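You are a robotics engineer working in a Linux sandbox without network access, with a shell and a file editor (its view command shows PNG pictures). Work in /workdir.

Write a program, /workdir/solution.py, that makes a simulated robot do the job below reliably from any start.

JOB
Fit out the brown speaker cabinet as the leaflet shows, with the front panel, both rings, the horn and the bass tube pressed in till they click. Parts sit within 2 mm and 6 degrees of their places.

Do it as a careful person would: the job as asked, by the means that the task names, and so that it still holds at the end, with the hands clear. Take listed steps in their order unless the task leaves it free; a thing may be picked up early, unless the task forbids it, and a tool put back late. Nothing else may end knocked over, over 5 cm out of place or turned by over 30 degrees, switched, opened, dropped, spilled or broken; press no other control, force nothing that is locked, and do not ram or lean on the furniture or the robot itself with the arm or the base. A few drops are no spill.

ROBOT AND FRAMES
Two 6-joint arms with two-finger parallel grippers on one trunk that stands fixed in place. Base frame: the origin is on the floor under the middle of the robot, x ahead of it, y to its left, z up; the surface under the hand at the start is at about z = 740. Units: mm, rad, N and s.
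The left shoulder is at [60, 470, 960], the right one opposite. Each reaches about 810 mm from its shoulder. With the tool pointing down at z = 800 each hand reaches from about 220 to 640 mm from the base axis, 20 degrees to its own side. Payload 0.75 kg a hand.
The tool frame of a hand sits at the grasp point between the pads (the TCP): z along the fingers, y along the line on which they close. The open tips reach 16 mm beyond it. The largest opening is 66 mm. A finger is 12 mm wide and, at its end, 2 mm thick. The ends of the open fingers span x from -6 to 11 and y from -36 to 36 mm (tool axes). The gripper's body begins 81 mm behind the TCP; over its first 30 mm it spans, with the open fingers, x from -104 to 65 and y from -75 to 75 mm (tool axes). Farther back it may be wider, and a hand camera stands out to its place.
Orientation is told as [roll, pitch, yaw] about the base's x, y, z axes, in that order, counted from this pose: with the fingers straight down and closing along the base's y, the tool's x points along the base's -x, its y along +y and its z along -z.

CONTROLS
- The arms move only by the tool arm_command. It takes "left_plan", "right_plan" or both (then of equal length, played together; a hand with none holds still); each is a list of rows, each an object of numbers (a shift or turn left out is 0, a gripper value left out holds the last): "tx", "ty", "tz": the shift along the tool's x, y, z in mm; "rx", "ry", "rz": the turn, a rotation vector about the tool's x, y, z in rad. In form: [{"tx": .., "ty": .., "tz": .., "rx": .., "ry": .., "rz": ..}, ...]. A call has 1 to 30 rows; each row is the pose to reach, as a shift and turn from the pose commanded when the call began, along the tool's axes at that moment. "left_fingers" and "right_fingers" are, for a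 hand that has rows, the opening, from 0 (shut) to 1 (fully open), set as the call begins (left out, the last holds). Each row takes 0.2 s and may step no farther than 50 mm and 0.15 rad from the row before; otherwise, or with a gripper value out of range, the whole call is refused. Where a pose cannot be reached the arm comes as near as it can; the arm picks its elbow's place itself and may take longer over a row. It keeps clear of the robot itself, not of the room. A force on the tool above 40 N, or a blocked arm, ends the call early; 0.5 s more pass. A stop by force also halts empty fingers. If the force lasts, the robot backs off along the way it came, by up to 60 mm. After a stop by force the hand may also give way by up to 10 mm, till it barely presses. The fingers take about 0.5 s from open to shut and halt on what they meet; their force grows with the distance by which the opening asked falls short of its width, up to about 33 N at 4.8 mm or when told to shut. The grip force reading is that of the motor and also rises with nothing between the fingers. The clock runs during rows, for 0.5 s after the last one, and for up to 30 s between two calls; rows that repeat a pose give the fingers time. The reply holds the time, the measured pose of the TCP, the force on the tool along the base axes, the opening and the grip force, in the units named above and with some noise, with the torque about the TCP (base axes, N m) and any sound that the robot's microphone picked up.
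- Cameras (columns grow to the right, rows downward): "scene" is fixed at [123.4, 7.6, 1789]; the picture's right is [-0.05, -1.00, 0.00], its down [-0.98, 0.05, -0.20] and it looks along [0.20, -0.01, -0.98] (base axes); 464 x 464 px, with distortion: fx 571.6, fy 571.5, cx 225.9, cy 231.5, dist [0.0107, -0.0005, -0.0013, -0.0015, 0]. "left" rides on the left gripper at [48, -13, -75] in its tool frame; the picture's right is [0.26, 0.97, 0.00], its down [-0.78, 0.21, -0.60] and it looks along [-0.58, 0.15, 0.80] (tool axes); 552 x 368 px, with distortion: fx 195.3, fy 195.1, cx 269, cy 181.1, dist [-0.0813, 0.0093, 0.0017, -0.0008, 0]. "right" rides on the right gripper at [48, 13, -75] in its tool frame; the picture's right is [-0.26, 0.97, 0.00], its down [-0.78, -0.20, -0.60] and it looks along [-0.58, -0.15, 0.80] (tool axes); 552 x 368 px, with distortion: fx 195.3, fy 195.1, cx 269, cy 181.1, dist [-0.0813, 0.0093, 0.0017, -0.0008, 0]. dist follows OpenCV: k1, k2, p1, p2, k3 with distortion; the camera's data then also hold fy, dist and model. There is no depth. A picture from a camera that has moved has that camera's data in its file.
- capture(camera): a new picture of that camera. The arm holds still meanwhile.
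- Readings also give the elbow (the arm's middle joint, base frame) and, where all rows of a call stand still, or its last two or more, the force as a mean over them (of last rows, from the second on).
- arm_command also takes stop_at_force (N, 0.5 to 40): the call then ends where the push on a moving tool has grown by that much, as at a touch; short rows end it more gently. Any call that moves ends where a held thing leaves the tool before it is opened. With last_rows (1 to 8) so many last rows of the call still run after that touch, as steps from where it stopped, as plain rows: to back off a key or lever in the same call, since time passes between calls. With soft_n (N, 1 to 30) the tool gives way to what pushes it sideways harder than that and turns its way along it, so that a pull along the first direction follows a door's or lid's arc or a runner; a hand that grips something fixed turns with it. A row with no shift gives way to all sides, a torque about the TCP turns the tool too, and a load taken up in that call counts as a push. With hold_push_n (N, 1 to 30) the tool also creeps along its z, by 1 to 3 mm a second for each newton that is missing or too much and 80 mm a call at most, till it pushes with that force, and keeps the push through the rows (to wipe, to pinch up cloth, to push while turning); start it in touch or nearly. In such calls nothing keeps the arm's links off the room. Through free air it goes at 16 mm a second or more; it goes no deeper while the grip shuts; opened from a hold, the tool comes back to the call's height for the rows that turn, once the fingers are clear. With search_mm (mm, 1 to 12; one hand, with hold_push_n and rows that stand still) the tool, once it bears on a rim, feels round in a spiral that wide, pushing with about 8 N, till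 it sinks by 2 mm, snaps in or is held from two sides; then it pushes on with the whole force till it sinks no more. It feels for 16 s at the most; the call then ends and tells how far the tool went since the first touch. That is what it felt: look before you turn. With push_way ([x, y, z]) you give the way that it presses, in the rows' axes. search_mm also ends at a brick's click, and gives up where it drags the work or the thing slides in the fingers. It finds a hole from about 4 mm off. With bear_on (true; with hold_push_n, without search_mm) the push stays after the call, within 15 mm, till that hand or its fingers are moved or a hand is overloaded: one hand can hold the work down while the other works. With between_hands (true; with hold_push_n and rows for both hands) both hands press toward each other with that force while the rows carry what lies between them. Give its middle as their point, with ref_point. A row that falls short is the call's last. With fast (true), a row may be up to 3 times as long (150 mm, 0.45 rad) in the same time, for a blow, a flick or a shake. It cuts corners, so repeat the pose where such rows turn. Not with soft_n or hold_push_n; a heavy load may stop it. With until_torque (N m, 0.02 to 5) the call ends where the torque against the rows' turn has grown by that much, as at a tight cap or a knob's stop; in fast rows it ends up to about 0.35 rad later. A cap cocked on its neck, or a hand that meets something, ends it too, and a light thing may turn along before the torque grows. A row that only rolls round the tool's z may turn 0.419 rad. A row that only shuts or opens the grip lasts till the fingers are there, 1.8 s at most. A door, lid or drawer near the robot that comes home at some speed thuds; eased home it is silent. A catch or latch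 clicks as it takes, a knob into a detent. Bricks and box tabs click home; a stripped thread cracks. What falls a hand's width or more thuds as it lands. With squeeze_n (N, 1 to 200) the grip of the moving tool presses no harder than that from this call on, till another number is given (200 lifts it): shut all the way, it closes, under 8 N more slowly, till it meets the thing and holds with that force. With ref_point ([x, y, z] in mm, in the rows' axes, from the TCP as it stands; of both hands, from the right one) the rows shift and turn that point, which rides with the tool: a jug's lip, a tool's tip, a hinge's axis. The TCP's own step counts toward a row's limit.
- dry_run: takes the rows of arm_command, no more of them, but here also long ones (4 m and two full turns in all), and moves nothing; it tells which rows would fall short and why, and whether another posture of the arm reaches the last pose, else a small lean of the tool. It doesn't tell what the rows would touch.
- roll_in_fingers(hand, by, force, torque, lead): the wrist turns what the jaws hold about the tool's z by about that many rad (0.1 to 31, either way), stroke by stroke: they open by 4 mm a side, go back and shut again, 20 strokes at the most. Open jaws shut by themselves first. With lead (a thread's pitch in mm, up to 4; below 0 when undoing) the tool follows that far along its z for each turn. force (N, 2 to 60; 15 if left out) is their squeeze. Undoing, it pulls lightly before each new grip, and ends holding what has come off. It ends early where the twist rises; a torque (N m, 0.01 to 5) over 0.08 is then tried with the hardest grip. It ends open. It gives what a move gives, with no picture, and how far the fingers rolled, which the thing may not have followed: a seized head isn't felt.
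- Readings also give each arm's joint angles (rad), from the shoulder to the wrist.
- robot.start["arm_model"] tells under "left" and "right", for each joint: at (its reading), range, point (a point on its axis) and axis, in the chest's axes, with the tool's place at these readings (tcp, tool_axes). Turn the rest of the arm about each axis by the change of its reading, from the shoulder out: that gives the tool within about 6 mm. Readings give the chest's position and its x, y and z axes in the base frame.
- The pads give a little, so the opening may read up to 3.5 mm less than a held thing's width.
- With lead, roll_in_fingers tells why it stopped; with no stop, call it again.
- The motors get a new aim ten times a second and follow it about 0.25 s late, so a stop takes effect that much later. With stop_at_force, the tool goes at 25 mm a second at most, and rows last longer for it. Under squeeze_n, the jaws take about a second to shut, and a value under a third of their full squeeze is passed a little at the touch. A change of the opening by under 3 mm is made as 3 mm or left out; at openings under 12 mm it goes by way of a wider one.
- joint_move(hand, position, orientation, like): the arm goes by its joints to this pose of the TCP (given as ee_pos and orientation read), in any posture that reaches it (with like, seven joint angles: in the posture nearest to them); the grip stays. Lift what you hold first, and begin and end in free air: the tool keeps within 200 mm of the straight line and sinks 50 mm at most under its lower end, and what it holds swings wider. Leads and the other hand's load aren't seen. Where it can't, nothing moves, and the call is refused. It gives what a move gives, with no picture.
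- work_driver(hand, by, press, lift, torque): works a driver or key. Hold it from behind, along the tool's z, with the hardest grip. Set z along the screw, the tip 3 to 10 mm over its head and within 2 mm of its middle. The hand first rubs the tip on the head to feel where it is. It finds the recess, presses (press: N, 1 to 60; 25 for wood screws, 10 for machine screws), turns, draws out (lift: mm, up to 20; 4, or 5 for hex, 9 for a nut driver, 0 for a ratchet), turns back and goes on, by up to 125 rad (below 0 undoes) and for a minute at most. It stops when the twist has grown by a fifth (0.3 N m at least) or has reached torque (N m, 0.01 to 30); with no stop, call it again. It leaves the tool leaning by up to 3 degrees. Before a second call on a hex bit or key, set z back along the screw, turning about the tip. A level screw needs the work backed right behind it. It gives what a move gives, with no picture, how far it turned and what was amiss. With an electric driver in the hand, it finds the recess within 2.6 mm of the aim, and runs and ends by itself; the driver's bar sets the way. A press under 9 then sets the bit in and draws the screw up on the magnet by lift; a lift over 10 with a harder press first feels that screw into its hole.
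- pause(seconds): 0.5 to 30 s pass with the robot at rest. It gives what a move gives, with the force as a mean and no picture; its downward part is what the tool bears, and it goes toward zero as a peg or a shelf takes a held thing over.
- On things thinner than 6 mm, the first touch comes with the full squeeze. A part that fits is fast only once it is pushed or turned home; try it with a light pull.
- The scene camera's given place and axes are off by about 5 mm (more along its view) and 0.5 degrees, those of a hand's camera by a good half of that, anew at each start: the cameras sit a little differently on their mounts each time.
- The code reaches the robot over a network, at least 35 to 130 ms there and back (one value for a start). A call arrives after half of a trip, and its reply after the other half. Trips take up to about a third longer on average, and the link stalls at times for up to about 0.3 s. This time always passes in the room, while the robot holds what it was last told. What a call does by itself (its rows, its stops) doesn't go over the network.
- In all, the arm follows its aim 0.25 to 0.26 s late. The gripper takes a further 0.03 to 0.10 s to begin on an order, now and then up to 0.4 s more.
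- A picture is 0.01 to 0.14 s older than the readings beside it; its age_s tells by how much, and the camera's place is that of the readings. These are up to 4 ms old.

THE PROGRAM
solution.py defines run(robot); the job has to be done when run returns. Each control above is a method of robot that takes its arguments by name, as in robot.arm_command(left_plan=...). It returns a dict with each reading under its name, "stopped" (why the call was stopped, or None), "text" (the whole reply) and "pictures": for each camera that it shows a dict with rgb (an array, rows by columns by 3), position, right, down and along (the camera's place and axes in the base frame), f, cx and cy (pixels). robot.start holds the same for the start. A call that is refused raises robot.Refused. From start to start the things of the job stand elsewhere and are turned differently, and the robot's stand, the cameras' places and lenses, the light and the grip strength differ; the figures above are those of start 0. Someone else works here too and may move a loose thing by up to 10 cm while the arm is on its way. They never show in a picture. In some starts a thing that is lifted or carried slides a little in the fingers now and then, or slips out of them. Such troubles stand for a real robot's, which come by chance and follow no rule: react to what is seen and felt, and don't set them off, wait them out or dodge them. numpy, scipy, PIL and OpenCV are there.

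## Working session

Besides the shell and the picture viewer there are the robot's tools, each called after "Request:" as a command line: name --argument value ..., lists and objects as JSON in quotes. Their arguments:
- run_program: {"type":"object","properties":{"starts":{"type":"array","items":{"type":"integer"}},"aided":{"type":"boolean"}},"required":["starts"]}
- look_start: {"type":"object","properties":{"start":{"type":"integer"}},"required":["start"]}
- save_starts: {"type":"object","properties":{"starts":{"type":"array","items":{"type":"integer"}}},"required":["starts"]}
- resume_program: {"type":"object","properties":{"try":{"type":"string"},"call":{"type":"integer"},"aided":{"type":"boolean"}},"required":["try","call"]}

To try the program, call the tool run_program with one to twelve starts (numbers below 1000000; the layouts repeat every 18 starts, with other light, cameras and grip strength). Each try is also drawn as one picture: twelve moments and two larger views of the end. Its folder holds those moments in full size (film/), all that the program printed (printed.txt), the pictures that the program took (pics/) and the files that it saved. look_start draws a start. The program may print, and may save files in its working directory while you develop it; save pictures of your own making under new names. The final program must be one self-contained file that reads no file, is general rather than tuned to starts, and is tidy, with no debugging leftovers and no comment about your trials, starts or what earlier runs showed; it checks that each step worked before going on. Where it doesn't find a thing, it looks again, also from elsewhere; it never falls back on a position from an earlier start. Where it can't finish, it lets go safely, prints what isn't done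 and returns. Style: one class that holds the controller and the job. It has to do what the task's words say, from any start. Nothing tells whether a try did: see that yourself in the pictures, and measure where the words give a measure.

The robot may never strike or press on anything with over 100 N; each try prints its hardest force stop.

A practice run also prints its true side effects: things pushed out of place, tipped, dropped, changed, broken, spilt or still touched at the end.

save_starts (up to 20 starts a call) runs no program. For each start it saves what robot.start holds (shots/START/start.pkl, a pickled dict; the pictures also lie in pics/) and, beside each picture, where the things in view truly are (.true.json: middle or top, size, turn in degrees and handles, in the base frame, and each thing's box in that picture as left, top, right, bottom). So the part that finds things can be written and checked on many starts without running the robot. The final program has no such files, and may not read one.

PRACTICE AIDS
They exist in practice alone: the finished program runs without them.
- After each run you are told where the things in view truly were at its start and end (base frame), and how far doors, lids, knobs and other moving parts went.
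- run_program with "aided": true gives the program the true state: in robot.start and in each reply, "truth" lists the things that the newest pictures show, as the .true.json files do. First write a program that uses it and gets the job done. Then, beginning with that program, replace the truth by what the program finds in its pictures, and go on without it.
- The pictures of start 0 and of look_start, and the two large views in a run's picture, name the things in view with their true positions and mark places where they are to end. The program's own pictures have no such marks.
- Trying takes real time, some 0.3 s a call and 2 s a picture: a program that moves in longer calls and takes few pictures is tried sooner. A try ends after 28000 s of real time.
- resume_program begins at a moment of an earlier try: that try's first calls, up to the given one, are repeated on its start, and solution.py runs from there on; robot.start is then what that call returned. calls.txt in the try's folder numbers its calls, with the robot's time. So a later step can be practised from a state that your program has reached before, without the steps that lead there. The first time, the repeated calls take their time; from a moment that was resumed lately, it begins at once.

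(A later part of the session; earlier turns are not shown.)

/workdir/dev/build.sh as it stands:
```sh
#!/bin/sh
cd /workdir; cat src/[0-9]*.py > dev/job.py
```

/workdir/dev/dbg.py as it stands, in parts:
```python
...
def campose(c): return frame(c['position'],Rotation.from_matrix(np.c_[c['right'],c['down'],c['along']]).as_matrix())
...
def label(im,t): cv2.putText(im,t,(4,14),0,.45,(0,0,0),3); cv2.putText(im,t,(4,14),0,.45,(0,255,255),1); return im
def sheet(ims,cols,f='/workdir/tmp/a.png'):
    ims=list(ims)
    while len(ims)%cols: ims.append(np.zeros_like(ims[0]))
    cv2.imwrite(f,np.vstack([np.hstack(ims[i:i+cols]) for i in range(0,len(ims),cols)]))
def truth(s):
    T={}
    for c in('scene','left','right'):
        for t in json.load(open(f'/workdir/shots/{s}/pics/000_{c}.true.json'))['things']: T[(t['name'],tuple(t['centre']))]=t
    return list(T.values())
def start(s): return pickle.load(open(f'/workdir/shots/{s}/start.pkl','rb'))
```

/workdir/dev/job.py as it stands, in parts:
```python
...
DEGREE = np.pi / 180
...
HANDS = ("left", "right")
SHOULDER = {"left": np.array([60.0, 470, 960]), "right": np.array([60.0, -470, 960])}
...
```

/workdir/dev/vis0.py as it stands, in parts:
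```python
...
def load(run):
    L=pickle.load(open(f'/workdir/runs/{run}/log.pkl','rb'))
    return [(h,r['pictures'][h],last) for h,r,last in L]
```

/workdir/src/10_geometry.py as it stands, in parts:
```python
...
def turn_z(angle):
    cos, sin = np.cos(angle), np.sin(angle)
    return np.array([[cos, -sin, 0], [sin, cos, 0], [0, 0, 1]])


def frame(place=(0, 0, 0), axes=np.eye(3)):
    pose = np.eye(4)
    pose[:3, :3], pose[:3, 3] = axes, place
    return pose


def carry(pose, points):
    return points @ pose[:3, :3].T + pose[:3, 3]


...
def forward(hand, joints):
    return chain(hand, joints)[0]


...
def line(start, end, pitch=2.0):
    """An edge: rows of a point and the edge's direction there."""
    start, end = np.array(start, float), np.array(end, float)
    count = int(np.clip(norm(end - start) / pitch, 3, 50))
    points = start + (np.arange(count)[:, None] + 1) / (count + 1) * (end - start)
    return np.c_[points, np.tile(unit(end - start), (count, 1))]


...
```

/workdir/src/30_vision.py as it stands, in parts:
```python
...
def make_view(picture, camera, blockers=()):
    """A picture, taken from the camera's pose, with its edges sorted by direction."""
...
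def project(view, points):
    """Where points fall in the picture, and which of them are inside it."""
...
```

```bash
cd /workdir; cat dev/dbg.py; cat dev/mo.py; cat tmp/t1.py; cat solution.py
```

```text
import pickle,json,glob,time
from job import *
np.set_printoptions(precision=2,suppress=True,linewidth=200)
def campose(c): return frame(c['position'],Rotation.from_matrix(np.c_[c['right'],c['down'],c['along']]).as_matrix())
def toolof(r,h): return frame(r[h+'_ee_pos'],Rotation.from_euler('xyz',r[h+'_orientation']).as_matrix()@STRAIGHT_DOWN)
def overlay(view,items,size=560,pad=14,whole=False):
    """items: (form,pose,others)"""
    D=[]
    for form,pose,others in items:
        e,p=features(view,form,pose,others); D.append(project(view,carry(pose,e[:,:3]))[0])
    A=np.vstack(D)
    if whole or not len(A): lo=np.zeros(2); hi=np.array(view.image.shape[1::-1])
    else: lo=A.min(0)-pad;hi=A.max(0)+pad
    sc=size/max(hi-lo); M=np.array([[sc,0,-lo[0]*sc],[0,sc,-lo[1]*sc]])
    im=cv2.warpAffine((255*np.clip(view.image[:,:,::-1]/235.,0,1)**.7).astype(np.uint8),M,(size,size),flags=cv2.INTER_CUBIC)
    for d,col in zip(D,[(0,255,0),(255,0,255),(255,255,0),(0,0,255),(0,160,255)]*9):
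        for u in d: cv2.circle(im,tuple(np.round((u-lo)*sc*16).astype(int)),12,col,-1,cv2.LINE_AA,4)
    return im
def label(im,t): cv2.putText(im,t,(4,14),0,.45,(0,0,0),3); cv2.putText(im,t,(4,14),0,.45,(0,255,255),1); return im
def sheet(ims,cols,f='/workdir/tmp/a.png'):
    ims=list(ims)
    while len(ims)%cols: ims.append(np.zeros_like(ims[0]))
    cv2.imwrite(f,np.vstack([np.hstack(ims[i:i+cols]) for i in range(0,len(ims),cols)]))
def truth(s):
    T={}
    for c in('scene','left','right'):
        for t in json.load(open(f'/workdir/shots/{s}/pics/000_{c}.true.json'))['things']: T[(t['name'],tuple(t['centre']))]=t
    return list(T.values())
def start(s): return pickle.load(open(f'/workdir/shots/{s}/start.pkl','rb'))
from types import SimpleNamespace as Record
import numpy as np
from numpy.linalg import inv, norm
from scipy.spatial.transform import Rotation
X,Y,Z=np.eye(3)
HANDS=("left","right")
SHOULDER={"left":np.array([60.0,470,960]),"right":np.array([60.0,-470,960])}
MIRROR={"left":np.array([-1,1,1,-1,1,-1]),"right":np.ones(6)}
LINK,ELBOW_OFFSET,WRIST_TO_TCP=300.0,59.55,199.75
DOWN=np.diag([-1.0,1,-1])
def turn(v): return Rotation.from_rotvec(v).as_matrix()
def turn_z(a):
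    c,s=np.cos(a),np.sin(a); return np.array([[c,-s,0],[s,c,0],[0,0,1.0]])
def turn_y(a):
    c,s=np.cos(a),np.sin(a); return np.array([[c,0,s],[0,1.0,0],[-s,0,c]])
def rotvec(R): return Rotation.from_matrix(R).as_rotvec()
def frame(place=(0,0,0),axes=np.eye(3)):
    M=np.eye(4); M[:3,:3],M[:3,3]=axes,place; return M
def nudged(M,d): return frame(M[:3,3]+d[:3],turn(d[3:])@M[:3,:3])
def gap(A,B): return np.r_[B[:3,3]-A[:3,3],rotvec(B[:3,:3]@A[:3,:3].T)]
def raised(M,h): return frame(M[:3,3]+h*Z,M[:3,:3])
def forward(hand,q):
    a=q*MIRROR[hand]; S=SHOULDER[hand]
    R1=turn_z(a[0]); R2=R1@turn_y(a[1]); R3=R2@turn_y(a[2]); R4=R3@turn_z(a[3]); R=R4@turn_y(a[4])@turn_z(a[5])
    E=S+R2@[ELBOW_OFFSET,0,LINK]; W=E+LINK*R3[:,2]; p=W+WRIST_TO_TCP*R[:,2]
    return frame(p,R),np.array([S,S,E,W,W,W]),np.array([Z,R1[:,1],R1[:,1],R3[:,2],R4[:,1],R[:,2]])*MIRROR[hand][:,None]
def jacobian(hand,q):
    M,P,A=forward(hand,q); return np.r_[np.cross(A,M[:3,3]-P).T,A.T]
def inverse(hand,M):
    w=M[:3,3]-WRIST_TO_TCP*M[:3,2]-SHOULDER[hand]; U=np.hypot(LINK,ELBOW_OFFSET); o=np.arctan2(ELBOW_OFFSET,LINK)
    b=np.arccos(np.clip((w@w-U*U-LINK*LINK)/(2*U*LINK),-1,1)); a=np.arctan2(w[1],w[0])
    s=np.arctan2(np.hypot(w[0],w[1]),w[2])-np.arctan2(LINK*np.sin(b),U+LINK*np.cos(b))
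    R=(turn_z(a)@turn_y(s+b)).T@M[:3,:3]
    return np.array([a,s-o,b+o,np.arctan2(R[1,2],R[0,2]),np.arccos(np.clip(R[2,2],-1,1)),np.arctan2(R[2,1],-R[2,0])])*MIRROR[hand]
def tool_at(p,o): return frame(p,Rotation.from_euler('xyz',o).as_matrix()@DOWN)
PLAY=np.array([5,13,10,2,2,4])*1e-3
class Mover:
    def __init__(s,robot):
        s.robot=robot; s.arms={h:Record(sag=np.zeros(6),play=PLAY.copy(),doubt=np.tile(np.diag([.012,.003])**2,(6,1,1))) for h in HANDS}; s.log=[]
        s.read(robot.start)
    def read(s,r):
        s.last=r
        for h,a in s.arms.items():
            M=tool_at(r[h+'_ee_pos'],r[h+'_orientation']); q=np.array(r[h+'_joint angles'])[[0,1,3,4,5,6]]
            w=np.array([5,5,5,700,700,700]); J=jacobian(h,q)*w[:,None]
            a.q=q+np.linalg.solve(J.T@J+1e6*np.eye(6),J.T@(w*gap(forward(h,q)[0],M)))
            a.force=np.array(r[h+'_ft_force']); a.width=r[h+'_width']
    def tool(s,h): return forward(h,s.arms[h].q)[0]
    def sync(s,h):
        a=s.arms[h]; M=raised(s.tool(h),5)
        s.read(s.robot.joint_move(hand=h,position=M[:3,3].tolist(),orientation=Rotation.from_matrix(M[:3,:3]@DOWN).as_euler('xyz').tolist(),like=list(s.last[h+'_joint angles'])))
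        a.command=M; a.aim=inverse(h,M); a.sag=a.aim-a.q
    def send(s,h,aims,**kw):
        a=s.arms[h]; fine=[a.aim]
        for q in aims:
            d=gap(forward(h,fine[-1])[0],forward(h,q)[0]); fine+=list(np.linspace(fine[-1],q,int(max(norm(d[:3])/45,norm(d[3:])/.135))+2)[1:])
        aims=fine[1:]
        for i in range(0,len(aims),30):
            poses=[forward(h,q)[0] for q in aims[i:i+30]]; rows=[]
            for M in poses:
                D=inv(a.command)@M; rows.append(dict(zip(('tx','ty','tz','rx','ry','rz'),np.r_[D[:3,3],rotvec(D[:3,:3])].tolist())))
            r=s.robot.arm_command(**{h+'_plan':rows},**kw); s.read(r)
            a.command=s.tool(h) if r['stopped'] else poses[-1]; a.aim=inverse(h,a.command)
            if r['stopped'] or 'reach' in r['text']: print(r['stopped'],[l for l in r['text'].split('\n') if 'reach' in l]); return False
        return True
    def follow(s,h,path,still=np.zeros(6,bool),hold=2,learn=True):
        a=s.arms[h]; q0=a.q; steps=np.diff([q0]+list(path),axis=0)
        way=np.zeros(6); aims=[]
        for q,d in zip(path,steps):
            way=np.where(still,0,np.where(np.abs(d)>1e-5,np.sign(d),way)); aims.append(q+a.sag+a.play*way)
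        first=q0+a.sag+.8*a.play*np.where(still,0,np.sign(steps[0]))
        ok=s.send(h,[first]+aims+[aims[-1]]*hold+[path[-1]+a.sag])
        s.log.append((h,q0,path[-1],way,aims[-1],a.q,a.sag.copy(),a.play.copy(),a.force))
        if ok and learn:
            for j in np.nonzero(way)[0]:
                P=a.doubt[j]+np.diag([(.02*norm((a.q-q0)[1:3]))**2+.0004**2,.0002**2]); H=np.array([1,way[j]])
                K=P@H/(H@P@H+(.0012 if j<3 else .006)**2); d=K*(path[-1][j]-a.q[j]); a.sag[j]+=d[0]; a.play[j]+=d[1]; a.doubt[j]=P-np.outer(K,H@P)
        return ok
    def line(s,h,goal,pace=30,**kw):
        A=s.tool(h); d=gap(A,goal); n=int(np.ceil(1.5*max(norm(d[:3])/pace,norm(d[3:])/.11)))+1
        t=np.arange(1,n+1)/n; t=t*t*(3-2*t)
        return s.follow(h,[inverse(h,nudged(A,d*k)) for k in t],**kw)
    def trim(s,h,point,tol=.15,n=2,**kw):
        a=s.arms[h]; J=jacobian(h,a.q)[:3,:3]; d=np.r_[np.linalg.solve(J,point-s.tool(h)[:3,3]),0,0,0]
        still=np.r_[np.abs(d[:3])*norm(J,axis=0)<tol,[True]*3]; d[still]=0
        return s.follow(h,[a.q+d*(k+1)/n for k in range(n)],still,**kw)
import sys; sys.path.insert(0,'/workdir/dev')
from dbg import *
ims=[]
for s in range(18):
    S=start(s); c=[t for t in truth(s) if 'speaker cab' in t['name']][0]; P=frame([*c['centre'][:2],740],turn_z((c['yaw']+90)*DEGREE))
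    for h in HANDS:
        t=time.time(); pic=S['pictures'][h]; v=make_view(pic,campose(pic)); tool=v.camera@inv(nominal_mount(h)); F=finger_shape(66,h); t1=time.time()
        f=find(v,F,tool,spread([3.5]*3,[.3]*3)); t2=time.time()
        v.blockers=[(F,f.pose)]
        g=find(v,CABINET,P,spread([14,14,8],[2,2,2.5]))
        print(s,h,step_between(np.eye(4),inv(tool)@f.pose)*[1,1,1,57,57,57],'q%.2f n%d'%(f.quality,f.count),g and (step_between(P,g.pose)*[1,1,1,57,57,57],'e%.2f c%.2f n%d'%(g.on_edge,g.colour,g.count)),'%.2f %.2f %.2f'%(t1-t,t2-t1,time.time()-t2))
        if h=='right' and g: ims.append(label(overlay(v,[(CABINET,g.pose,())],400),f'{s}'))
sheet(ims[:16],4)
import sys,pickle; sys.path.insert(0,'/workdir/dev')
from mo import *
np.set_printoptions(precision=2,suppress=True,linewidth=200)
def run(robot):
    m=Mover(robot); h='right'; m.sync(h); rng=np.random.default_rng(1); a=m.arms[h]; LOG=[]
    m.sync('left'); m.line('left',tool_at([260,450,1000],[0,0,0]))
    m.line(h,raised(m.tool(h),20)); m.line(h,tool_at([330,-330,900],[0,0,0]))
    def step(v,point):
        J=jacobian(h,a.q)[:3,:3]; d=np.linalg.solve(J,point-m.tool(h)[:3,3]); q0=a.q; aim0=a.aim.copy()
        way=np.sign(d)*(np.abs(d)*norm(J,axis=0)>.2); d=d*np.abs(way)
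        f=lambda x:np.r_[x,aim0[3:]]; base=q0[:3]+a.sag[:3]; pl=a.play[:3]*way
        if v=='plain': rows=[f(base+pl+d)]
        if v=='ramp': rows=[f(base+pl*.8)]+[f(base+pl+d*k/2) for k in(1,2,2,2)]+[f(base+d)]
        if v=='slow': rows=[f(base+pl*k) for k in(.4,.8)]+[f(base+pl+d*k/8) for k in range(1,9)]
        if v=='creep':
            T=max(1.,np.abs(d/(.065*.75*a.play[:3])).max()); n=int(min(T,5.6)/.2)
            rows=[f(base+d/T/.065+d*k/n*n*.2/T) for k in range(n)]
        m.send(h,rows); LOG.append((v,q0,d,np.array(rows),a.q,a.sag.copy(),a.play.copy()))
        if v!='creep':
            for j in np.nonzero(way)[0]:
                P=a.doubt[j]+np.diag([.0004**2,.0002**2]); H=np.array([1,way[j]]); K=P@H/(H@P@H+.0018**2); e=K*(q0[j]+d[j]-a.q[j]); a.sag[j]+=e[0]; a.play[j]+=e[1]; a.doubt[j]=P-np.outer(K,H@P)
        return np.r_[m.tool(h)[:3,3]-point,(a.q-q0)[3:5]*1e3]
    out={}
    for i in range(24):
        while True:
            p=np.array([rng.uniform(280,440),rng.uniform(-330,60),880]); r=p-SHOULDER[h]; yaw=np.arctan2(r[1],r[0])
            G=frame(p,turn_z(yaw)@turn_y(-rng.uniform(0,.5))@turn_z(rng.uniform(-1,1))@DOWN)
            if inverse(h,G)[2]>.65: break
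        a.sag[3:]=0; a.play[3:]=.002; a.doubt[3:]=0
        m.line(h,G); G=raised(G,-20); a.sag[3:]=0; m.line(h,G,8); v=('plain','ramp','slow','creep')[i%4]; e=[]
        for k in range(4): e.append(step(v,G[:3,3]))
        for k in range(5): G=raised(G,-(1 if v=='creep' else 2.5)); e.append(step(v,G[:3,3]))
        out.setdefault(v,[]).append(e)
    for v,e in out.items():
        e=np.array(e); print(v,'hold',np.sqrt((e[:,1:4]**2).mean((0,1))),'descend',np.sqrt((e[:,4:]**2).mean((0,1))))
    pickle.dump((m.log,LOG),open('d.pkl','wb'))
```

```bash
cd /workdir; cat tmp/m.py; cat dev/vis0.py; cat dev/pfit.py; cat tmp/c4.py; ls runs; ls runs/004_start1 runs/004_start1/pics | head -100; python3 -c "
import json
for t in json.load(open('shots/1/pics/000_scene.true.json'))['things']: print(t)"
```

```text
import sys,cv2,numpy as np,glob
# montage: out cols scale files...
out,cols,sc=sys.argv[1],int(sys.argv[2]),float(sys.argv[3])
ims=[]
for f in sys.argv[4:]:
    im=cv2.imread(f)
    if im.shape[1]==552: im=im[::-1,::-1].copy()
    im=cv2.resize(im,None,fx=sc,fy=sc,interpolation=cv2.INTER_CUBIC if sc>1 else cv2.INTER_AREA)
    cv2.putText(im,f.split('/')[-1][:-4],(4,16),0,0.5,(0,255,255),1)
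    ims.append(im)
H=max(i.shape[0] for i in ims);W=max(i.shape[1] for i in ims)
ims=[cv2.copyMakeBorder(i,0,H-i.shape[0],0,W-i.shape[1],0) for i in ims]
while len(ims)%cols: ims.append(np.zeros_like(ims[0]))
cv2.imwrite(out,np.vstack([np.hstack(ims[i:i+cols]) for i in range(0,len(ims),cols)]))
import cv2, numpy as np, pickle
from lib0 import *
def campose(c): return np.array(c['position'],float),Rot.from_matrix(np.c_[c['right'],c['down'],c['along']]).as_matrix()
def projc(c,P):
    z=np.maximum(P[...,2],1e-3); x=P[...,0]/z; y=P[...,1]/z; k1,k2,p1,p2,k3=c['dist']; r2=np.minimum(x*x+y*y,6); d=1+r2*(k1+r2*(k2+r2*k3))
    return np.stack([c['f']*(x*d+2*p1*x*y+p2*(r2+2*x*x))+c['cx'],c['fy']*(y*d+p1*(r2+2*y*y)+2*p2*x*y)+c['cy']],-1)
def proj(c,P,pose=None):
    p,R=pose or campose(c); return projc(c,(P-p)@R)
def rect(c,o,u,v,ur,vr,sc,pose=None,grid=10,gamma=1):
    U,V=np.meshgrid(np.arange(ur[0],ur[1],1/sc),np.arange(vr[0],vr[1],1/sc))
    m=proj(c,o+U[...,None]*u+V[...,None]*v,pose).astype(np.float32)
    im=cv2.remap(c['rgb'][:,:,::-1].copy(),m[...,0],m[...,1],cv2.INTER_CUBIC)
    if gamma!=1: im=(255*(im/255.)**gamma).astype(np.uint8)
    if grid:
        ov=im.copy()
        for g in range(int(np.ceil(ur[0]/grid))*grid,int(ur[1]),grid):
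            x=int(round((g-ur[0])*sc)); cv2.line(ov,(x,0),(x,im.shape[0]),(0,255,255) if g else (0,0,255),1); cv2.putText(im,str(g),(x+1,10),0,.33,(0,0,255),1); cv2.putText(ov,str(g),(x+1,10),0,.33,(0,0,255),1)
        for g in range(int(np.ceil(vr[0]/grid))*grid,int(vr[1]),grid):
            y=int(round((g-vr[0])*sc)); cv2.line(ov,(0,y),(im.shape[1],y),(0,255,255) if g else (0,0,255),1); cv2.putText(im,str(g),(0,y-1),0,.33,(0,0,255),1); cv2.putText(ov,str(g),(0,y-1),0,.33,(0,0,255),1)
        im=cv2.addWeighted(im,.75,ov,.25,0)
    return im
def load(run):
    L=pickle.load(open(f'/workdir/runs/{run}/log.pkl','rb'))
    return [(h,r['pictures'][h],last) for h,r,last in L]
from sfm import *
from scipy.optimize import least_squares
def cyl(r0,z0,r1,z1,c=(0,0),n=20):
    return hull(np.vstack([circ(r0,z0,c,n)[0],circ(r1,z1,c,n)[0]]))
def sil(r0,z0,r1,z1,eye,c=(0,0),n=6):
    """the two contour lines of a cone as seen from eye"""
    e=eye[:2]-c; D=np.hypot(*e); re=r0+(r1-r0)*(eye[2]-z0)/(z1-z0); a=np.arccos(np.clip(re/D,-1,1)); out=[]
    for s in(1,-1):
        t=np.arctan2(e[1],e[0])+s*a; u=np.array([np.cos(t),np.sin(t)]); A=np.r_[c+r0*u,z0];B=np.r_[c+r1*u,z1]
        out.append((A+np.linspace(.2,.8,n)[:,None]*(B-A),np.tile(unit(B-A),(n,1))))
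    return out
def sg(a,b,n=8):
    a,b=np.array(a,float),np.array(b,float); return a+np.linspace(.1,.9,n)[:,None]*(b-a),np.tile(unit(b-a),(n,1))
def pfit(views,model,par,fixed=(),poses=None,Rs=(3,2,1.5,1.2),minsep=2.2,gmin=4,occ=(),pw=None,free_pose=False,verbose=True):
    """views: (h,c,last,camera pose in the object's frame); model(par,eye)->({name:[(P,T)..]},solids)"""
    names=[k for k in par if k not in fixed]; par=dict(par); x0=np.array([par[k] for k in names],float)
    def flat(par,eye):
        E,S=model(par,eye); P=[];Tn=[];nm=[];ids=[]
        for k,v in E.items():
            for p,t in v: P.append(p);Tn.append(t);nm+=[k]*len(p);ids+=[len(P)]*len(p)
        return np.vstack(P),np.vstack(Tn),np.array(nm),np.array(ids),S
    def pose(par): return expm(np.array([par.get(k,0) for k in('X','Y','Z','RX','RY','RZ')],float)*[1,1,1,.01745,.01745,.01745])
    for Rr in Rs:
        A=[];b=[];N=[];dots=[]
        for h,c,last,Pw in views:
            M=inv(Pw)@pose(par); eye=inv(M)[:3,3]; P,Tn,nm,ids,S=flat(par,eye); S=S() ; mt=mount(h,c,last)
            Pc=ap(M,P); uv,n=pixnorm(c,Pc,Tn@M[:3,:3].T); ok=inview(c,uv,Pc)
            for s in S: ok&=~blocked(eye,P,s,-.35)
            for s in occ: ok&=~blocked(Pw[:3,3],ap(pose(par),P),s,1.5)
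            for fs in finger_solids(last[h+'_width']): ok&=~blocked(mt[:3,3],ap(mt,Pc),fs,4)
            k=np.where(ok)[0]
            if len(k)<3: dots.append(np.zeros((0,2))); continue
            D=uv[k][:,None]-uv[k][None]; dn=np.abs((D*n[k][None]).sum(2)); near=(np.linalg.norm(D,axis=2)<5)&(dn<minsep)&(ids[k][:,None]!=ids[k][None])&(np.abs(n[k]@n[k].T)>.8)
            k=k[~near.any(1)]
            if len(k)<1: dots.append(np.zeros((0,2))); continue
            d,g=measure(c,uv[k],n[k],Rr); dots.append(uv[k]); d=d[g>gmin]; k=k[g>gmin]; J=[]
            for q in names:
                p2=dict(par); p2[q]+=.02; M2=inv(Pw)@pose(p2)
                J.append(((projc(c,ap(M2,flat(p2,eye)[0][k]))-uv[k])*n[k]).sum(1)/.02)
            A.append(np.array(J).T);b.append(d);N.append(nm[k])
        A=np.vstack(A);b=np.concatenate(b);N=np.concatenate(N);x=np.zeros(len(names)); cur=np.array([par[k] for k in names])
        for it in range(10):
            r=b-A@x; w=1/(1+(r/(Rr*.3))**2)**2; Hh=A.T@(w[:,None]*A)+.05*np.eye(len(x)); x=np.linalg.solve(Hh,A.T@(w*b)+.05*(x0-cur))
        for q,d in zip(names,x): par[q]+=d
    sd=np.sqrt(np.diag(inv(Hh)))*.5
    if verbose:
        print(', '.join(f'{q}={par[q]:.2f}±{s:.2f}' for q,s in zip(names,sd)))
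        print('  '+'; '.join(f'{k} n{(N==k).sum()} m{np.median(np.abs(r[N==k])):.2f}' for k in np.unique(N)))
    return par,dots,pose(par)
def zoom(c,dots,size=520,pad=12):
    lo=dots.min(0)-pad;hi=dots.max(0)+pad;sc=size/max(hi-lo); M=np.array([[sc,0,-lo[0]*sc],[0,sc,-lo[1]*sc]])
    im=cv2.warpAffine((255*(c['rgb'][:,:,::-1]/255.)**.65).astype(np.uint8),M,(size,size),flags=cv2.INTER_CUBIC)
    for u in dots: cv2.circle(im,tuple(np.round((u-lo)*sc*16).astype(int)),14,(0,255,0),-1,cv2.LINE_AA,4)
    return im
def sheet(ims,cols,f='/workdir/tmp/a.png'):
    ims=list(ims)
    while len(ims)%cols: ims.append(np.zeros_like(ims[0]))
    cv2.imwrite(f,np.vstack([np.hstack(ims[i:i+cols]) for i in range(0,len(ims),cols)]))
import sys; sys.path.insert(0,'/workdir/dev')
from pfit import *
L=[x for x in load('006_start10') if x[0]!='scene']
L=L[10:46]+L[57:]
Ps=pickle.load(open('tmp/cabposes10.pkl','rb'))
V=[l+(p,) for l,p in zip(L,Ps)]
def rectg(x0,x1,y0,y1,z,n=(40,14)): return [sg((x0,y,z),(x1,y,z),n[0]) for y in(y0,y1)]+[sg((x,y0,z),(x,y1,z),n[1]) for x in(x0,x1)]
def model(p,eye):
    g=type('P',(),p); E={}
    E['top']=rectg(-g.a,g.a,-g.b,g.b,g.H); E['foot']=rectg(-g.a,g.a,-g.b,g.b,g.z0)
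    E['vert']=[sg((s*g.a,k*g.b,0),(s*g.a,k*g.b,62),12) for s in(1,-1) for k in(1,-1)]
    E['rim']=rectg(-g.a1,g.a1,-g.b1,g.b1,g.H1); E['cham']=rectg(-g.a2,g.a2,-g.b2,g.b2,g.H2)
    E['floor']=rectg(-g.ac,g.ac,-g.b2,g.b2,g.zf)
    E['label']=rectg(g.l0,g.l1,-g.lw,g.lw,g.zl,(4,12))
    E['cleat']=[sg((s*g.ac,-30,g.zc),(s*g.ac,30,g.zc),14) for s in(1,-1)]
    E['cleatb']=[sg((s*g.a2,-30,g.zcb),(s*g.a2,30,g.zcb),14) for s in(1,-1)]
    E['cleatv']=[sg((s*g.ac,k*g.b2,8),(s*g.ac,k*g.b2,52),10) for s in(1,-1) for k in(1,-1)]
    E['plate']=rectg(g.p0,g.p1,-g.pw,g.pw,g.pz,(14,12))
    E['ribo']=[sg((u+s*g.ro,k*g.ry,10),(u+s*g.ro,k*g.ry,48),10) for u in(g.u1,g.u2) for s in(1,-1) for k in(1,-1)]
    E['ribi']=[sg((u+s*g.ri,k*g.ry,10),(u+s*g.ri,k*g.ry,48),10) for u in(g.u1,g.u2) for s in(1,-1) for k in(1,-1)]
    E['ribw']=[sg((u+s*g.ro,k*g.b2,10),(u+s*g.ro,k*g.b2,48),10) for u in(g.u1,g.u2) for s in(1,-1) for k in(1,-1)]
    E['ribt']=[sg((u+s*g.ro,k*24,g.rz),(u+s*g.ro,k*30,g.rz),3) for u in(g.u1,g.u2) for s in(1,-1) for k in(1,-1)]
    def S():
        o=[box((-g.a,g.a),(-g.b,g.b),(0,g.zf))]
        for s in(1,-1):
            o.append(hull(np.array([[x,s*y,z] for x in(-g.a,g.a) for y,z in((g.b,0),(g.b,g.H),(g.b1,g.H),(g.b2,g.H2),(g.b2,0))])))
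            o.append(hull(np.array([[s*x,y,z] for y in(-g.b,g.b) for x,z in((g.a,0),(g.a,g.H),(g.a1,g.H),(g.a2,g.H2),(g.a2,0))])))
            o.append(box((s*g.ac,s*g.a),(-31,31),(0,g.zc)))
            o+=[box((u+k*g.ri,u+k*g.ro),(s*g.ry,s*31),(0,g.rz)) for u in(g.u1,g.u2) for k in(1,-1)]
        return o+[box((g.p0,g.p1),(-g.pw,g.pw),(0,g.pz))]
    return E,S
par=dict(X=0,Y=0,Z=0,RX=0,RY=0,RZ=0,a=116,b=38,H=61.5,z0=0,a1=110,b1=32,H1=61.5,a2=108,b2=30,H2=59.5,ac=103,zf=7.5,l0=64,l1=78,lw=20,zl=8,zc=55,zcb=55,p0=-43,p1=11.5,pw=22.5,pz=9.5,u1=-66,u2=34,ro=7.5,ri=3.5,ry=24.5,rz=52)
par,dots,_=pfit(V,model,par,fixed=('z0',),Rs=(2.5,2,1.5,1.2),minsep=1.8)
sheet([zoom(V[i][1],dots[i],800) for i in(4,13,36,2)],2)
002_start1
003_start0
004_start1
005_start1
006_start10
007_start1
008_start1
009_start1
010_start1
011_start1
012_start3
runs/004_start1:
calls.txt
film
film.png
log.pkl
pics
printed.txt
solution.py

runs/004_start1/pics:
000_left.json
000_left.png
000_right.json
000_right.png
000_scene.json
000_scene.png
005_right.json
005_right.png
007_right.json
007_right.png
009_right.json
009_right.png
012_right.json
012_right.png
014_right.json
014_right.png
016_right.json
016_right.png
019_right.json
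019_right.png
021_right.json
021_right.png
023_right.json
023_right.png
027_right.json
027_right.png
029_right.json
029_right.png
031_right.json
031_right.png
034_right.json
034_right.png
036_right.json
036_right.png
038_right.json
038_right.png
041_right.json
041_right.png
044_right.json
044_right.png
048_right.json
048_right.png
052_right.json
052_right.png
055_right.json
055_right.png
059_right.json
059_right.png
062_right.json
062_right.png
067_right.json
067_right.png
071_right.json
071_right.png
074_right.json
074_right.png
082_left.json
082_left.png
085_left.json
085_left.png
089_left.json
089_left.png
092_left.json
092_left.png
096_left.json
096_left.png
100_left.json
100_left.png
103_left.json
103_left.png
107_left.json
107_left.png
110_scene.json
110_scene.png
{'name': 'brown speaker cabinet', 'centre': [404.0, -158.0, 771.0], 'size': [76.0, 232.0, 62.0], 'yaw': -94.0, 'tilt': 0, 'foot_top_z': [740.0, 802.0], 'box': [204, 137, 275, 290]}
{'name': 'green crossover board', 'centre': [326.0, 110.0, 751.0], 'size': [36.0, 46.0, 22.0], 'yaw': -36.0, 'tilt': 0, 'foot_top_z': [740.0, 762.0], 'box': [55, 233, 90, 266]}
{'name': 'foam block', 'centre': [403.0, 51.0, 758.0], 'size': [48.0, 38.0, 36.0], 'yaw': -66.0, 'tilt': 0, 'foot_top_z': [740.0, 776.0], 'box': [102, 188, 132, 222]}
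{'name': 'cabinet brace', 'centre': [461.0, 40.0, 768.0], 'size': [59.0, 6.0, 47.0], 'yaw': -90.0, 'tilt': 0, 'foot_top_z': [745.0, 792.0], 'box': [104, 162, 144, 179]}
{'name': 'cabinet brace', 'centre': [509.0, 40.0, 768.0], 'size': [59.0, 6.0, 47.0], 'yaw': -90.0, 'tilt': 0, 'foot_top_z': [745.0, 792.0], 'box': [109, 136, 148, 153]}
{'name': 'woofer', 'centre': [320.0, -409.0, 756.0], 'size': [52.0, 52.0, 31.0], 'yaw': 57.0, 'tilt': 0, 'foot_top_z': [740.0, 771.0], 'box': [379, 262, 413, 295]}
{'name': 'woofer', 'centre': [414.0, -375.0, 756.0], 'size': [52.0, 52.0, 31.0], 'yaw': 90.0, 'tilt': 0, 'foot_top_z': [740.0, 771.0], 'box': [359, 205, 392, 236]}
{'name': 'tweeter', 'centre': [582.0, -308.0, 752.0], 'size': [32.0, 32.0, 23.0], 'yaw': -97.0, 'tilt': 0, 'foot_top_z': [740.0, 763.0], 'box': [327, 127, 346, 137]}
{'name': 'grey front panel', 'centre': [390.0, -273.0, 748.0], 'size': [59.0, 215.0, 16.0], 'yaw': -87.0, 'tilt': 0, 'foot_top_z': [740.0, 756.0], 'box': [290, 169, 328, 299]}
{'name': 'silver trim ring', 'centre': [329.0, -50.0, 745.0], 'size': [59.0, 57.0, 10.0], 'yaw': -95.0, 'tilt': 0, 'foot_top_z': [740.0, 750.0], 'box': [152, 238, 188, 275]}
{'name': 'silver trim ring', 'centre': [414.0, -40.0, 745.0], 'size': [59.0, 57.0, 10.0], 'yaw': -84.0, 'tilt': 0, 'foot_top_z': [740.0, 750.0], 'box': [153, 189, 188, 225]}
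{'name': 'red tweeter horn', 'centre': [497.0, -71.0, 747.0], 'size': [39.0, 39.0, 14.0], 'yaw': -87.0, 'tilt': 0, 'foot_top_z': [740.0, 754.0], 'box': [183, 150, 206, 174]}
{'name': 'black bass tube', 'centre': [488.0, 127.0, 754.0], 'size': [32.0, 30.0, 44.0], 'yaw': 176.0, 'tilt': 84, 'foot_top_z': [736.0, 771.0], 'box': [63, 144, 92, 164]}
{'name': 'speaker leaflet', 'centre': [604.0, -49.0, 887.0], 'size': [420.0, 126.0, 293.0], 'yaw': -90.0, 'tilt': 0, 'foot_top_z': [740.0, 1033.0], 'box': [25, -9, 336, 149]}
{'name': 'orange scrap tray', 'centre': [445.0, -500.0, 751.0], 'size': [75.0, 150.0, 22.0], 'yaw': -90.0, 'tilt': 0, 'foot_top_z': [740.0, 762.0], 'box': [426, 196, 465, 259]}
{'name': 'brace stand', 'centre': [485.0, 40.0, 748.0], 'size': [48.0, 76.0, 16.0], 'yaw': -90.0, 'tilt': 0, 'foot_top_z': [740.0, 756.0], 'box': [114, 143, 145, 187]}
```

View /workdir/start0/pics/000_scene.png

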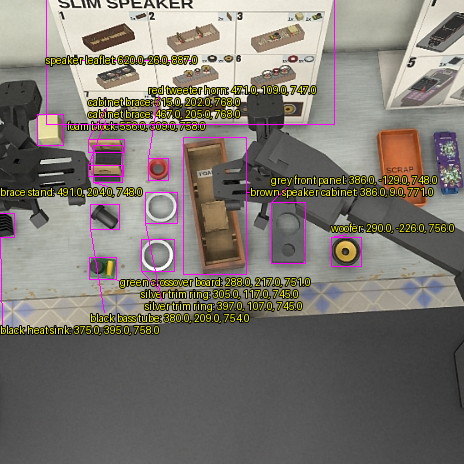

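```bash
cd /workdir; sh dev/build.sh; cat > tmp/r1.py <<'E'
import sys; sys.path.insert(0,'/workdir/dev')
from dbg import *
for s in range(18):
    S=start(s); T=truth(s); c=[t for t in T if 'speaker cab' in t['name']][0]; P=frame([*c['centre'][:2],740],turn_z((c['yaw']+90)*DEGREE))
    e=[norm(forward(h,np.array(S[h+'_joint angles'])[[0,1,3,4,5,6]])[:3,3]-S[h+'_ee_pos']) for h in HANDS]
    lf=[t for t in T if 'speaker leaf' in t['name']][0]
    d=lambda p:'%d/%d'%tuple(norm(np.array(p[:2])-SHOULDER[h][:2]) for h in HANDS)
    print(s,'fk%.1f'%max(e),'z',c['foot_top_z'][0],'cab',c['centre'][:2],c['yaw']+90,'near',d(carry(P,-85*X)),'far',d(carry(P,72*X)),'leaf',lf['centre'][:2])
    print('    ',' '.join(f"{t['name'].split()[-1]}({t['centre'][0]:.0f},{t['centre'][1]:.0f})" for t in T if t is not c and t is not lf))
E
python3 tmp/r1.py
```

```text
0 fk0.2 z 740.0 cab [386.0, 9.0] 6.0 near 528/528 far 603/628 leaf [620.0, 26.0]
     board(288,217) block(556,309) brace(467,205) brace(515,202) woofer(290,-226) woofer(402,-222) tweeter(311,-343) panel(386,-129) ring(305,117) ring(397,107) horn(471,109) tube(380,209) sink(375,395) stand(491,204)
1 fk1.0 z 740.0 cab [404.0, -158.0] -4.0 near 673/410 far 757/516 leaf [604.0, -49.0]
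     board(326,110) block(403,51) brace(461,40) brace(509,40) woofer(320,-409) woofer(414,-375) tweeter(582,-308) panel(390,-273) ring(329,-50) ring(414,-40) horn(497,-71) tube(488,127) tray(445,-500) stand(485,40)
2 fk0.6 z 740.0 cab [401.0, -48.0] -1.0 near 576/494 far 663/589 leaf [622.0, -64.0]
     board(348,176) block(361,248) brace(459,137) brace(506,128) woofer(281,-343) woofer(500,-309) tweeter(333,-252) panel(416,-151) ring(299,86) ring(391,53) horn(465,41) tube(464,276) stand(483,132) tray(445,-400)
3 fk0.6 z 740.0 cab [427.0, -9.0] -1.0 near 554/541 far 650/635 leaf [631.0, 30.0]
     board(363,205) block(299,267) brace(485,229) brace(532,236) woofer(380,-250) woofer(495,-265) tweeter(289,-254) panel(395,-135) ring(295,81) ring(390,122) horn(468,134) tube(295,178) tray(445,-350) stand(508,232)Traceback (most recent call last):
  File "/workdir/tmp/r1.py", line 6, in <module>
    lf=[t for t in T if 'speaker leaf' in t['name']][0]
       ~~~~~~~~~~~~~~~~~~~~~~~~~~~~~~~~~~~~~~~~~~~~~^^^
IndexError: list index out of range
```

```bash
cd /workdir; python3 tmp/m.py tmp/a.png 3 1.1 runs/004_start1/pics/{005,016,021,027,034,041,048,055,062,071}_right.png runs/004_start1/pics/{085,092,100,103,107}_left.png
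```

```text
(no output)
```

View /workdir/tmp/a.png

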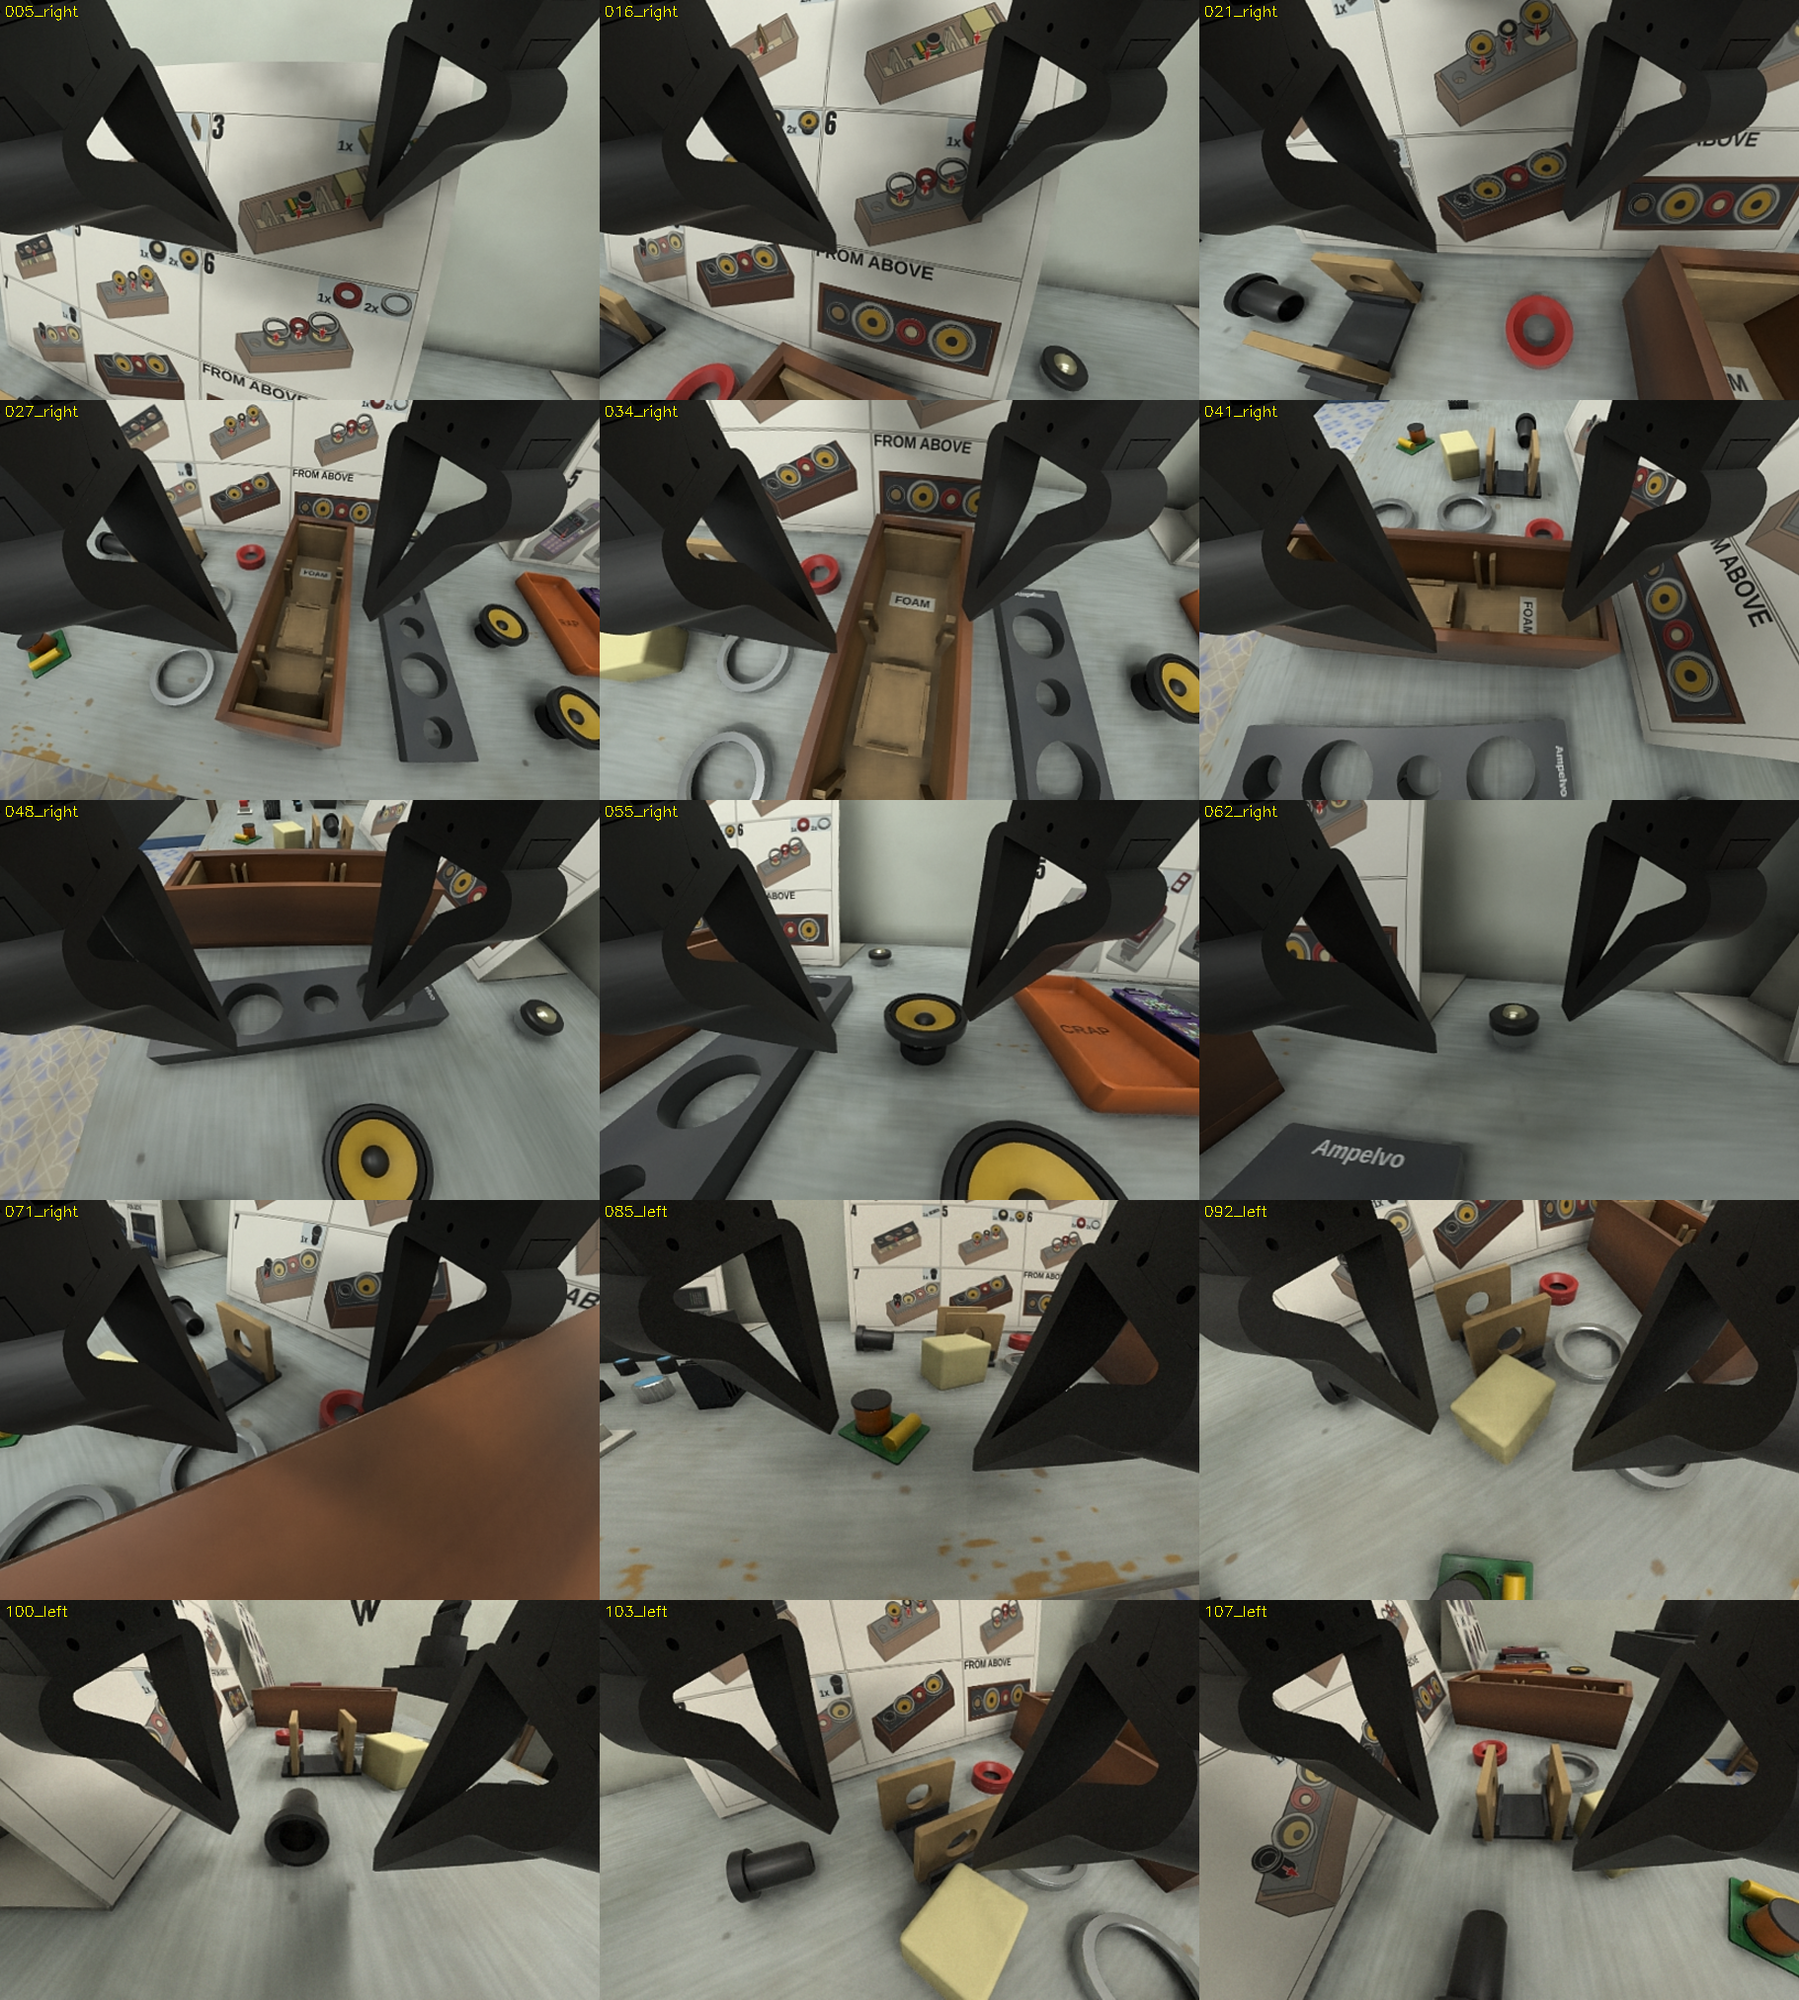

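```bash
cd /workdir; sed -i "s/lf=\[t for t in T if 'speaker leaf' in t\['name'\]\]\[0\]/lf=([t for t in T if 'speaker leaf' in t['name']]+[dict(centre=[0,0])])[0]/" tmp/r1.py; python3 tmp/r1.py | tail -28
```

```text
4 fk0.4 z 740.0 cab [408.0, -143.0] -3.0 near 662/423 far 746/529 leaf [0, 0]
     board(298,31) block(535,155) brace(477,61) brace(524,53) woofer(293,-350) woofer(519,-353) tweeter(326,-419) panel(429,-266) ring(322,-45) ring(421,-33) horn(518,-40) tube(395,80) stand(500,57) sink(375,245) fuse(310,295)
5 fk0.5 z 740.0 cab [520.0, -61.0] -5.0 near 644/560 far 755/667 leaf [0, 0]
     board(431,137) block(496,159) brace(559,180) brace(607,185) woofer(482,-297) woofer(583,-282) tweeter(403,-277) panel(535,-192) ring(402,49) ring(487,64) horn(572,45) tube(395,274) sink(475,345) fuse(410,395) tray(545,-400)
6 fk0.5 z 740.0 cab [495.0, -159.0] -2.0 near 717/470 far 809/593 leaf [0, 0]
     board(448,48) block(392,144) brace(524,91) brace(570,76) woofer(579,-351) woofer(415,-367) tweeter(494,-346) panel(523,-252) ring(394,-51) ring(520,-36) horn(606,-17) tube(562,184) tray(545,-500) sink(475,245) fuse(410,295)
7 fk0.8 z 740.0 cab [457.0, -40.0] 4.0 near 603/526 far 689/639 leaf [673.0, 33.0]
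     board(378,126) block(546,219) brace(522,137) brace(570,137) woofer(323,-230) woofer(485,-303) tweeter(653,-247) panel(425,-142) ring(365,55) ring(456,74) horn(554,64) tube(444,189) tray(495,-400) board(506,-490)
8 fk0.7 z 740.0 cab [438.0, -157.0] 2.0 near 694/426 far 769/549 leaf [665.0, -122.0]
     board(378,59) block(356,225) brace(517,56) brace(565,60) woofer(360,-433) woofer(619,-388) tweeter(533,-328) panel(441,-249) ring(355,-23) ring(454,-42) horn(545,-74) tube(450,98) sink(425,245) fuse(360,295)
9 fk0.5 z 740.0 cab [471.0, -146.0] -3.0 near 693/462 far 785/579 leaf [0, 0]
     board(375,32) block(423,181) brace(522,56) brace(569,47) woofer(354,-347) woofer(496,-401) tweeter(450,-321) panel(470,-257) ring(370,-46) ring(467,-32) horn(539,-32) tube(448,57) sink(425,245) fuse(360,295) stand(360,295)
10 fk0.6 z 740.0 cab [421.0, -96.0] 8.0 near 640/455 far 704/578 leaf [631.0, -70.0]
     board(340,191) block(330,112) brace(420,134) brace(466,118) woofer(622,-360) woofer(393,-287) tweeter(388,-360) panel(401,-203) ring(299,35) ring(389,33) horn(475,47) tube(291,265) stand(443,126) sink(375,295)
11 fk0.6 z 740.0 cab [438.0, -215.0] -2.0 near 742/390 far 821/515 leaf [0, 0]
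     board(360,26) block(395,125) brace(451,40) brace(499,47) woofer(363,-466) woofer(539,-434) tweeter(655,-427) panel(497,-343) ring(343,-113) ring(440,-117) horn(556,-127) tube(539,163) stand(475,44) sink(425,195) fuse(360,245)
12 fk0.5 z 740.0 cab [481.0, -108.0] 2.0 near 671/491 far 757/613 leaf [0, 0]
     board(402,191) block(467,162) brace(547,88) brace(595,90) woofer(457,-327) woofer(546,-290) tweeter(648,-357) panel(518,-205) ring(391,-12) ring(489,4) horn(570,-15) tube(407,72) sink(475,295) fuse(410,345) stand(410,345)
13 fk0.6 z 740.0 cab [455.0, -50.0] 0.0 near 605/522 far 698/628 leaf [651.0, -91.0]
     board(550,223) block(454,216) brace(511,140) brace(559,140) woofer(300,-293) woofer(516,-256) tweeter(388,-237) panel(436,-150) ring(368,49) ring(458,68) horn(549,39) tube(360,136) sink(425,345) stand(535,140)
14 fk0.7 z 740.0 cab [409.0, -88.0] -3.0 near 613/468 far 701/565 leaf [636.0, -109.0]
     board(287,138) block(390,232) brace(379,131) brace(424,115) woofer(305,-369) woofer(450,-343) tweeter(531,-300) panel(408,-184) ring(289,33) ring(384,10) horn(492,2) tube(529,216) stand(401,123) sink(375,295)
15 fk0.5 z 740.0 cab [392.0, -105.0] -2.0 near 623/443 far 704/542 leaf [616.0, -99.0]
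     board(578,171) block(295,109) brace(389,102) brace(435,114) woofer(300,-380) woofer(409,-325) tweeter(568,-374) panel(382,-219) ring(307,-8) ring(393,-10) horn(465,34) tube(457,185) tray(445,-450) stand(412,108)
16 fk0.6 z 740.0 cab [479.0, -50.0] 4.0 near 623/532 far 711/649 leaf [0, 0]
     board(566,266) block(436,124) brace(511,172) brace(550,144) woofer(353,-336) woofer(642,-304) tweeter(507,-309) panel(429,-186) ring(354,66) ring(448,45) horn(530,45) tube(416,217) sink(425,345) stand(530,158) fuse(360,395)
17 fk0.6 z 740.0 cab [378.0, -92.0] 5.0 near 615/437 far 678/547 leaf [0, 0]
     board(352,93) block(317,176) brace(450,79) brace(498,85) woofer(522,-320) woofer(387,-332) tweeter(296,-323) panel(380,-234) ring(303,20) ring(384,14) horn(474,6) tube(404,211) sink(375,295) stand(474,82) fuse(310,345)
```

```bash
cd /workdir; cat > tmp/r2.py <<'E'
import sys; sys.path.insert(0,'/workdir/dev')
from dbg import *
ims=[]
for s in range(18):
    pic=start(s)['pictures']['scene']; v=make_view(pic,campose(pic))
    xs,ys=np.meshgrid(np.arange(860,200,-2.),np.arange(600,-700,-2.),indexing='ij')
    m=project(v,np.dstack([xs,ys,np.full_like(xs,740)]))[0].astype(np.float32)
    im=cv2.remap(pic['rgb'][:,:,::-1].copy(),m,None,cv2.INTER_LINEAR)
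    for x in range(300,900,100): cv2.line(im,(0,(860-x)//2),(12,(860-x)//2),(0,255,255)); cv2.putText(im,str(x),(14,(860-x)//2+4),0,.35,(0,255,255))
    for y in range(-600,600,100): cv2.line(im,((600-y)//2,318),((600-y)//2,330),(0,255,255)); cv2.putText(im,str(y),((600-y)//2-10,314),0,.35,(0,255,255))
    ims.append(label(im,str(s)))
sheet(ims,3)
E
python3 tmp/r2.py
```

```text
(no output)
```

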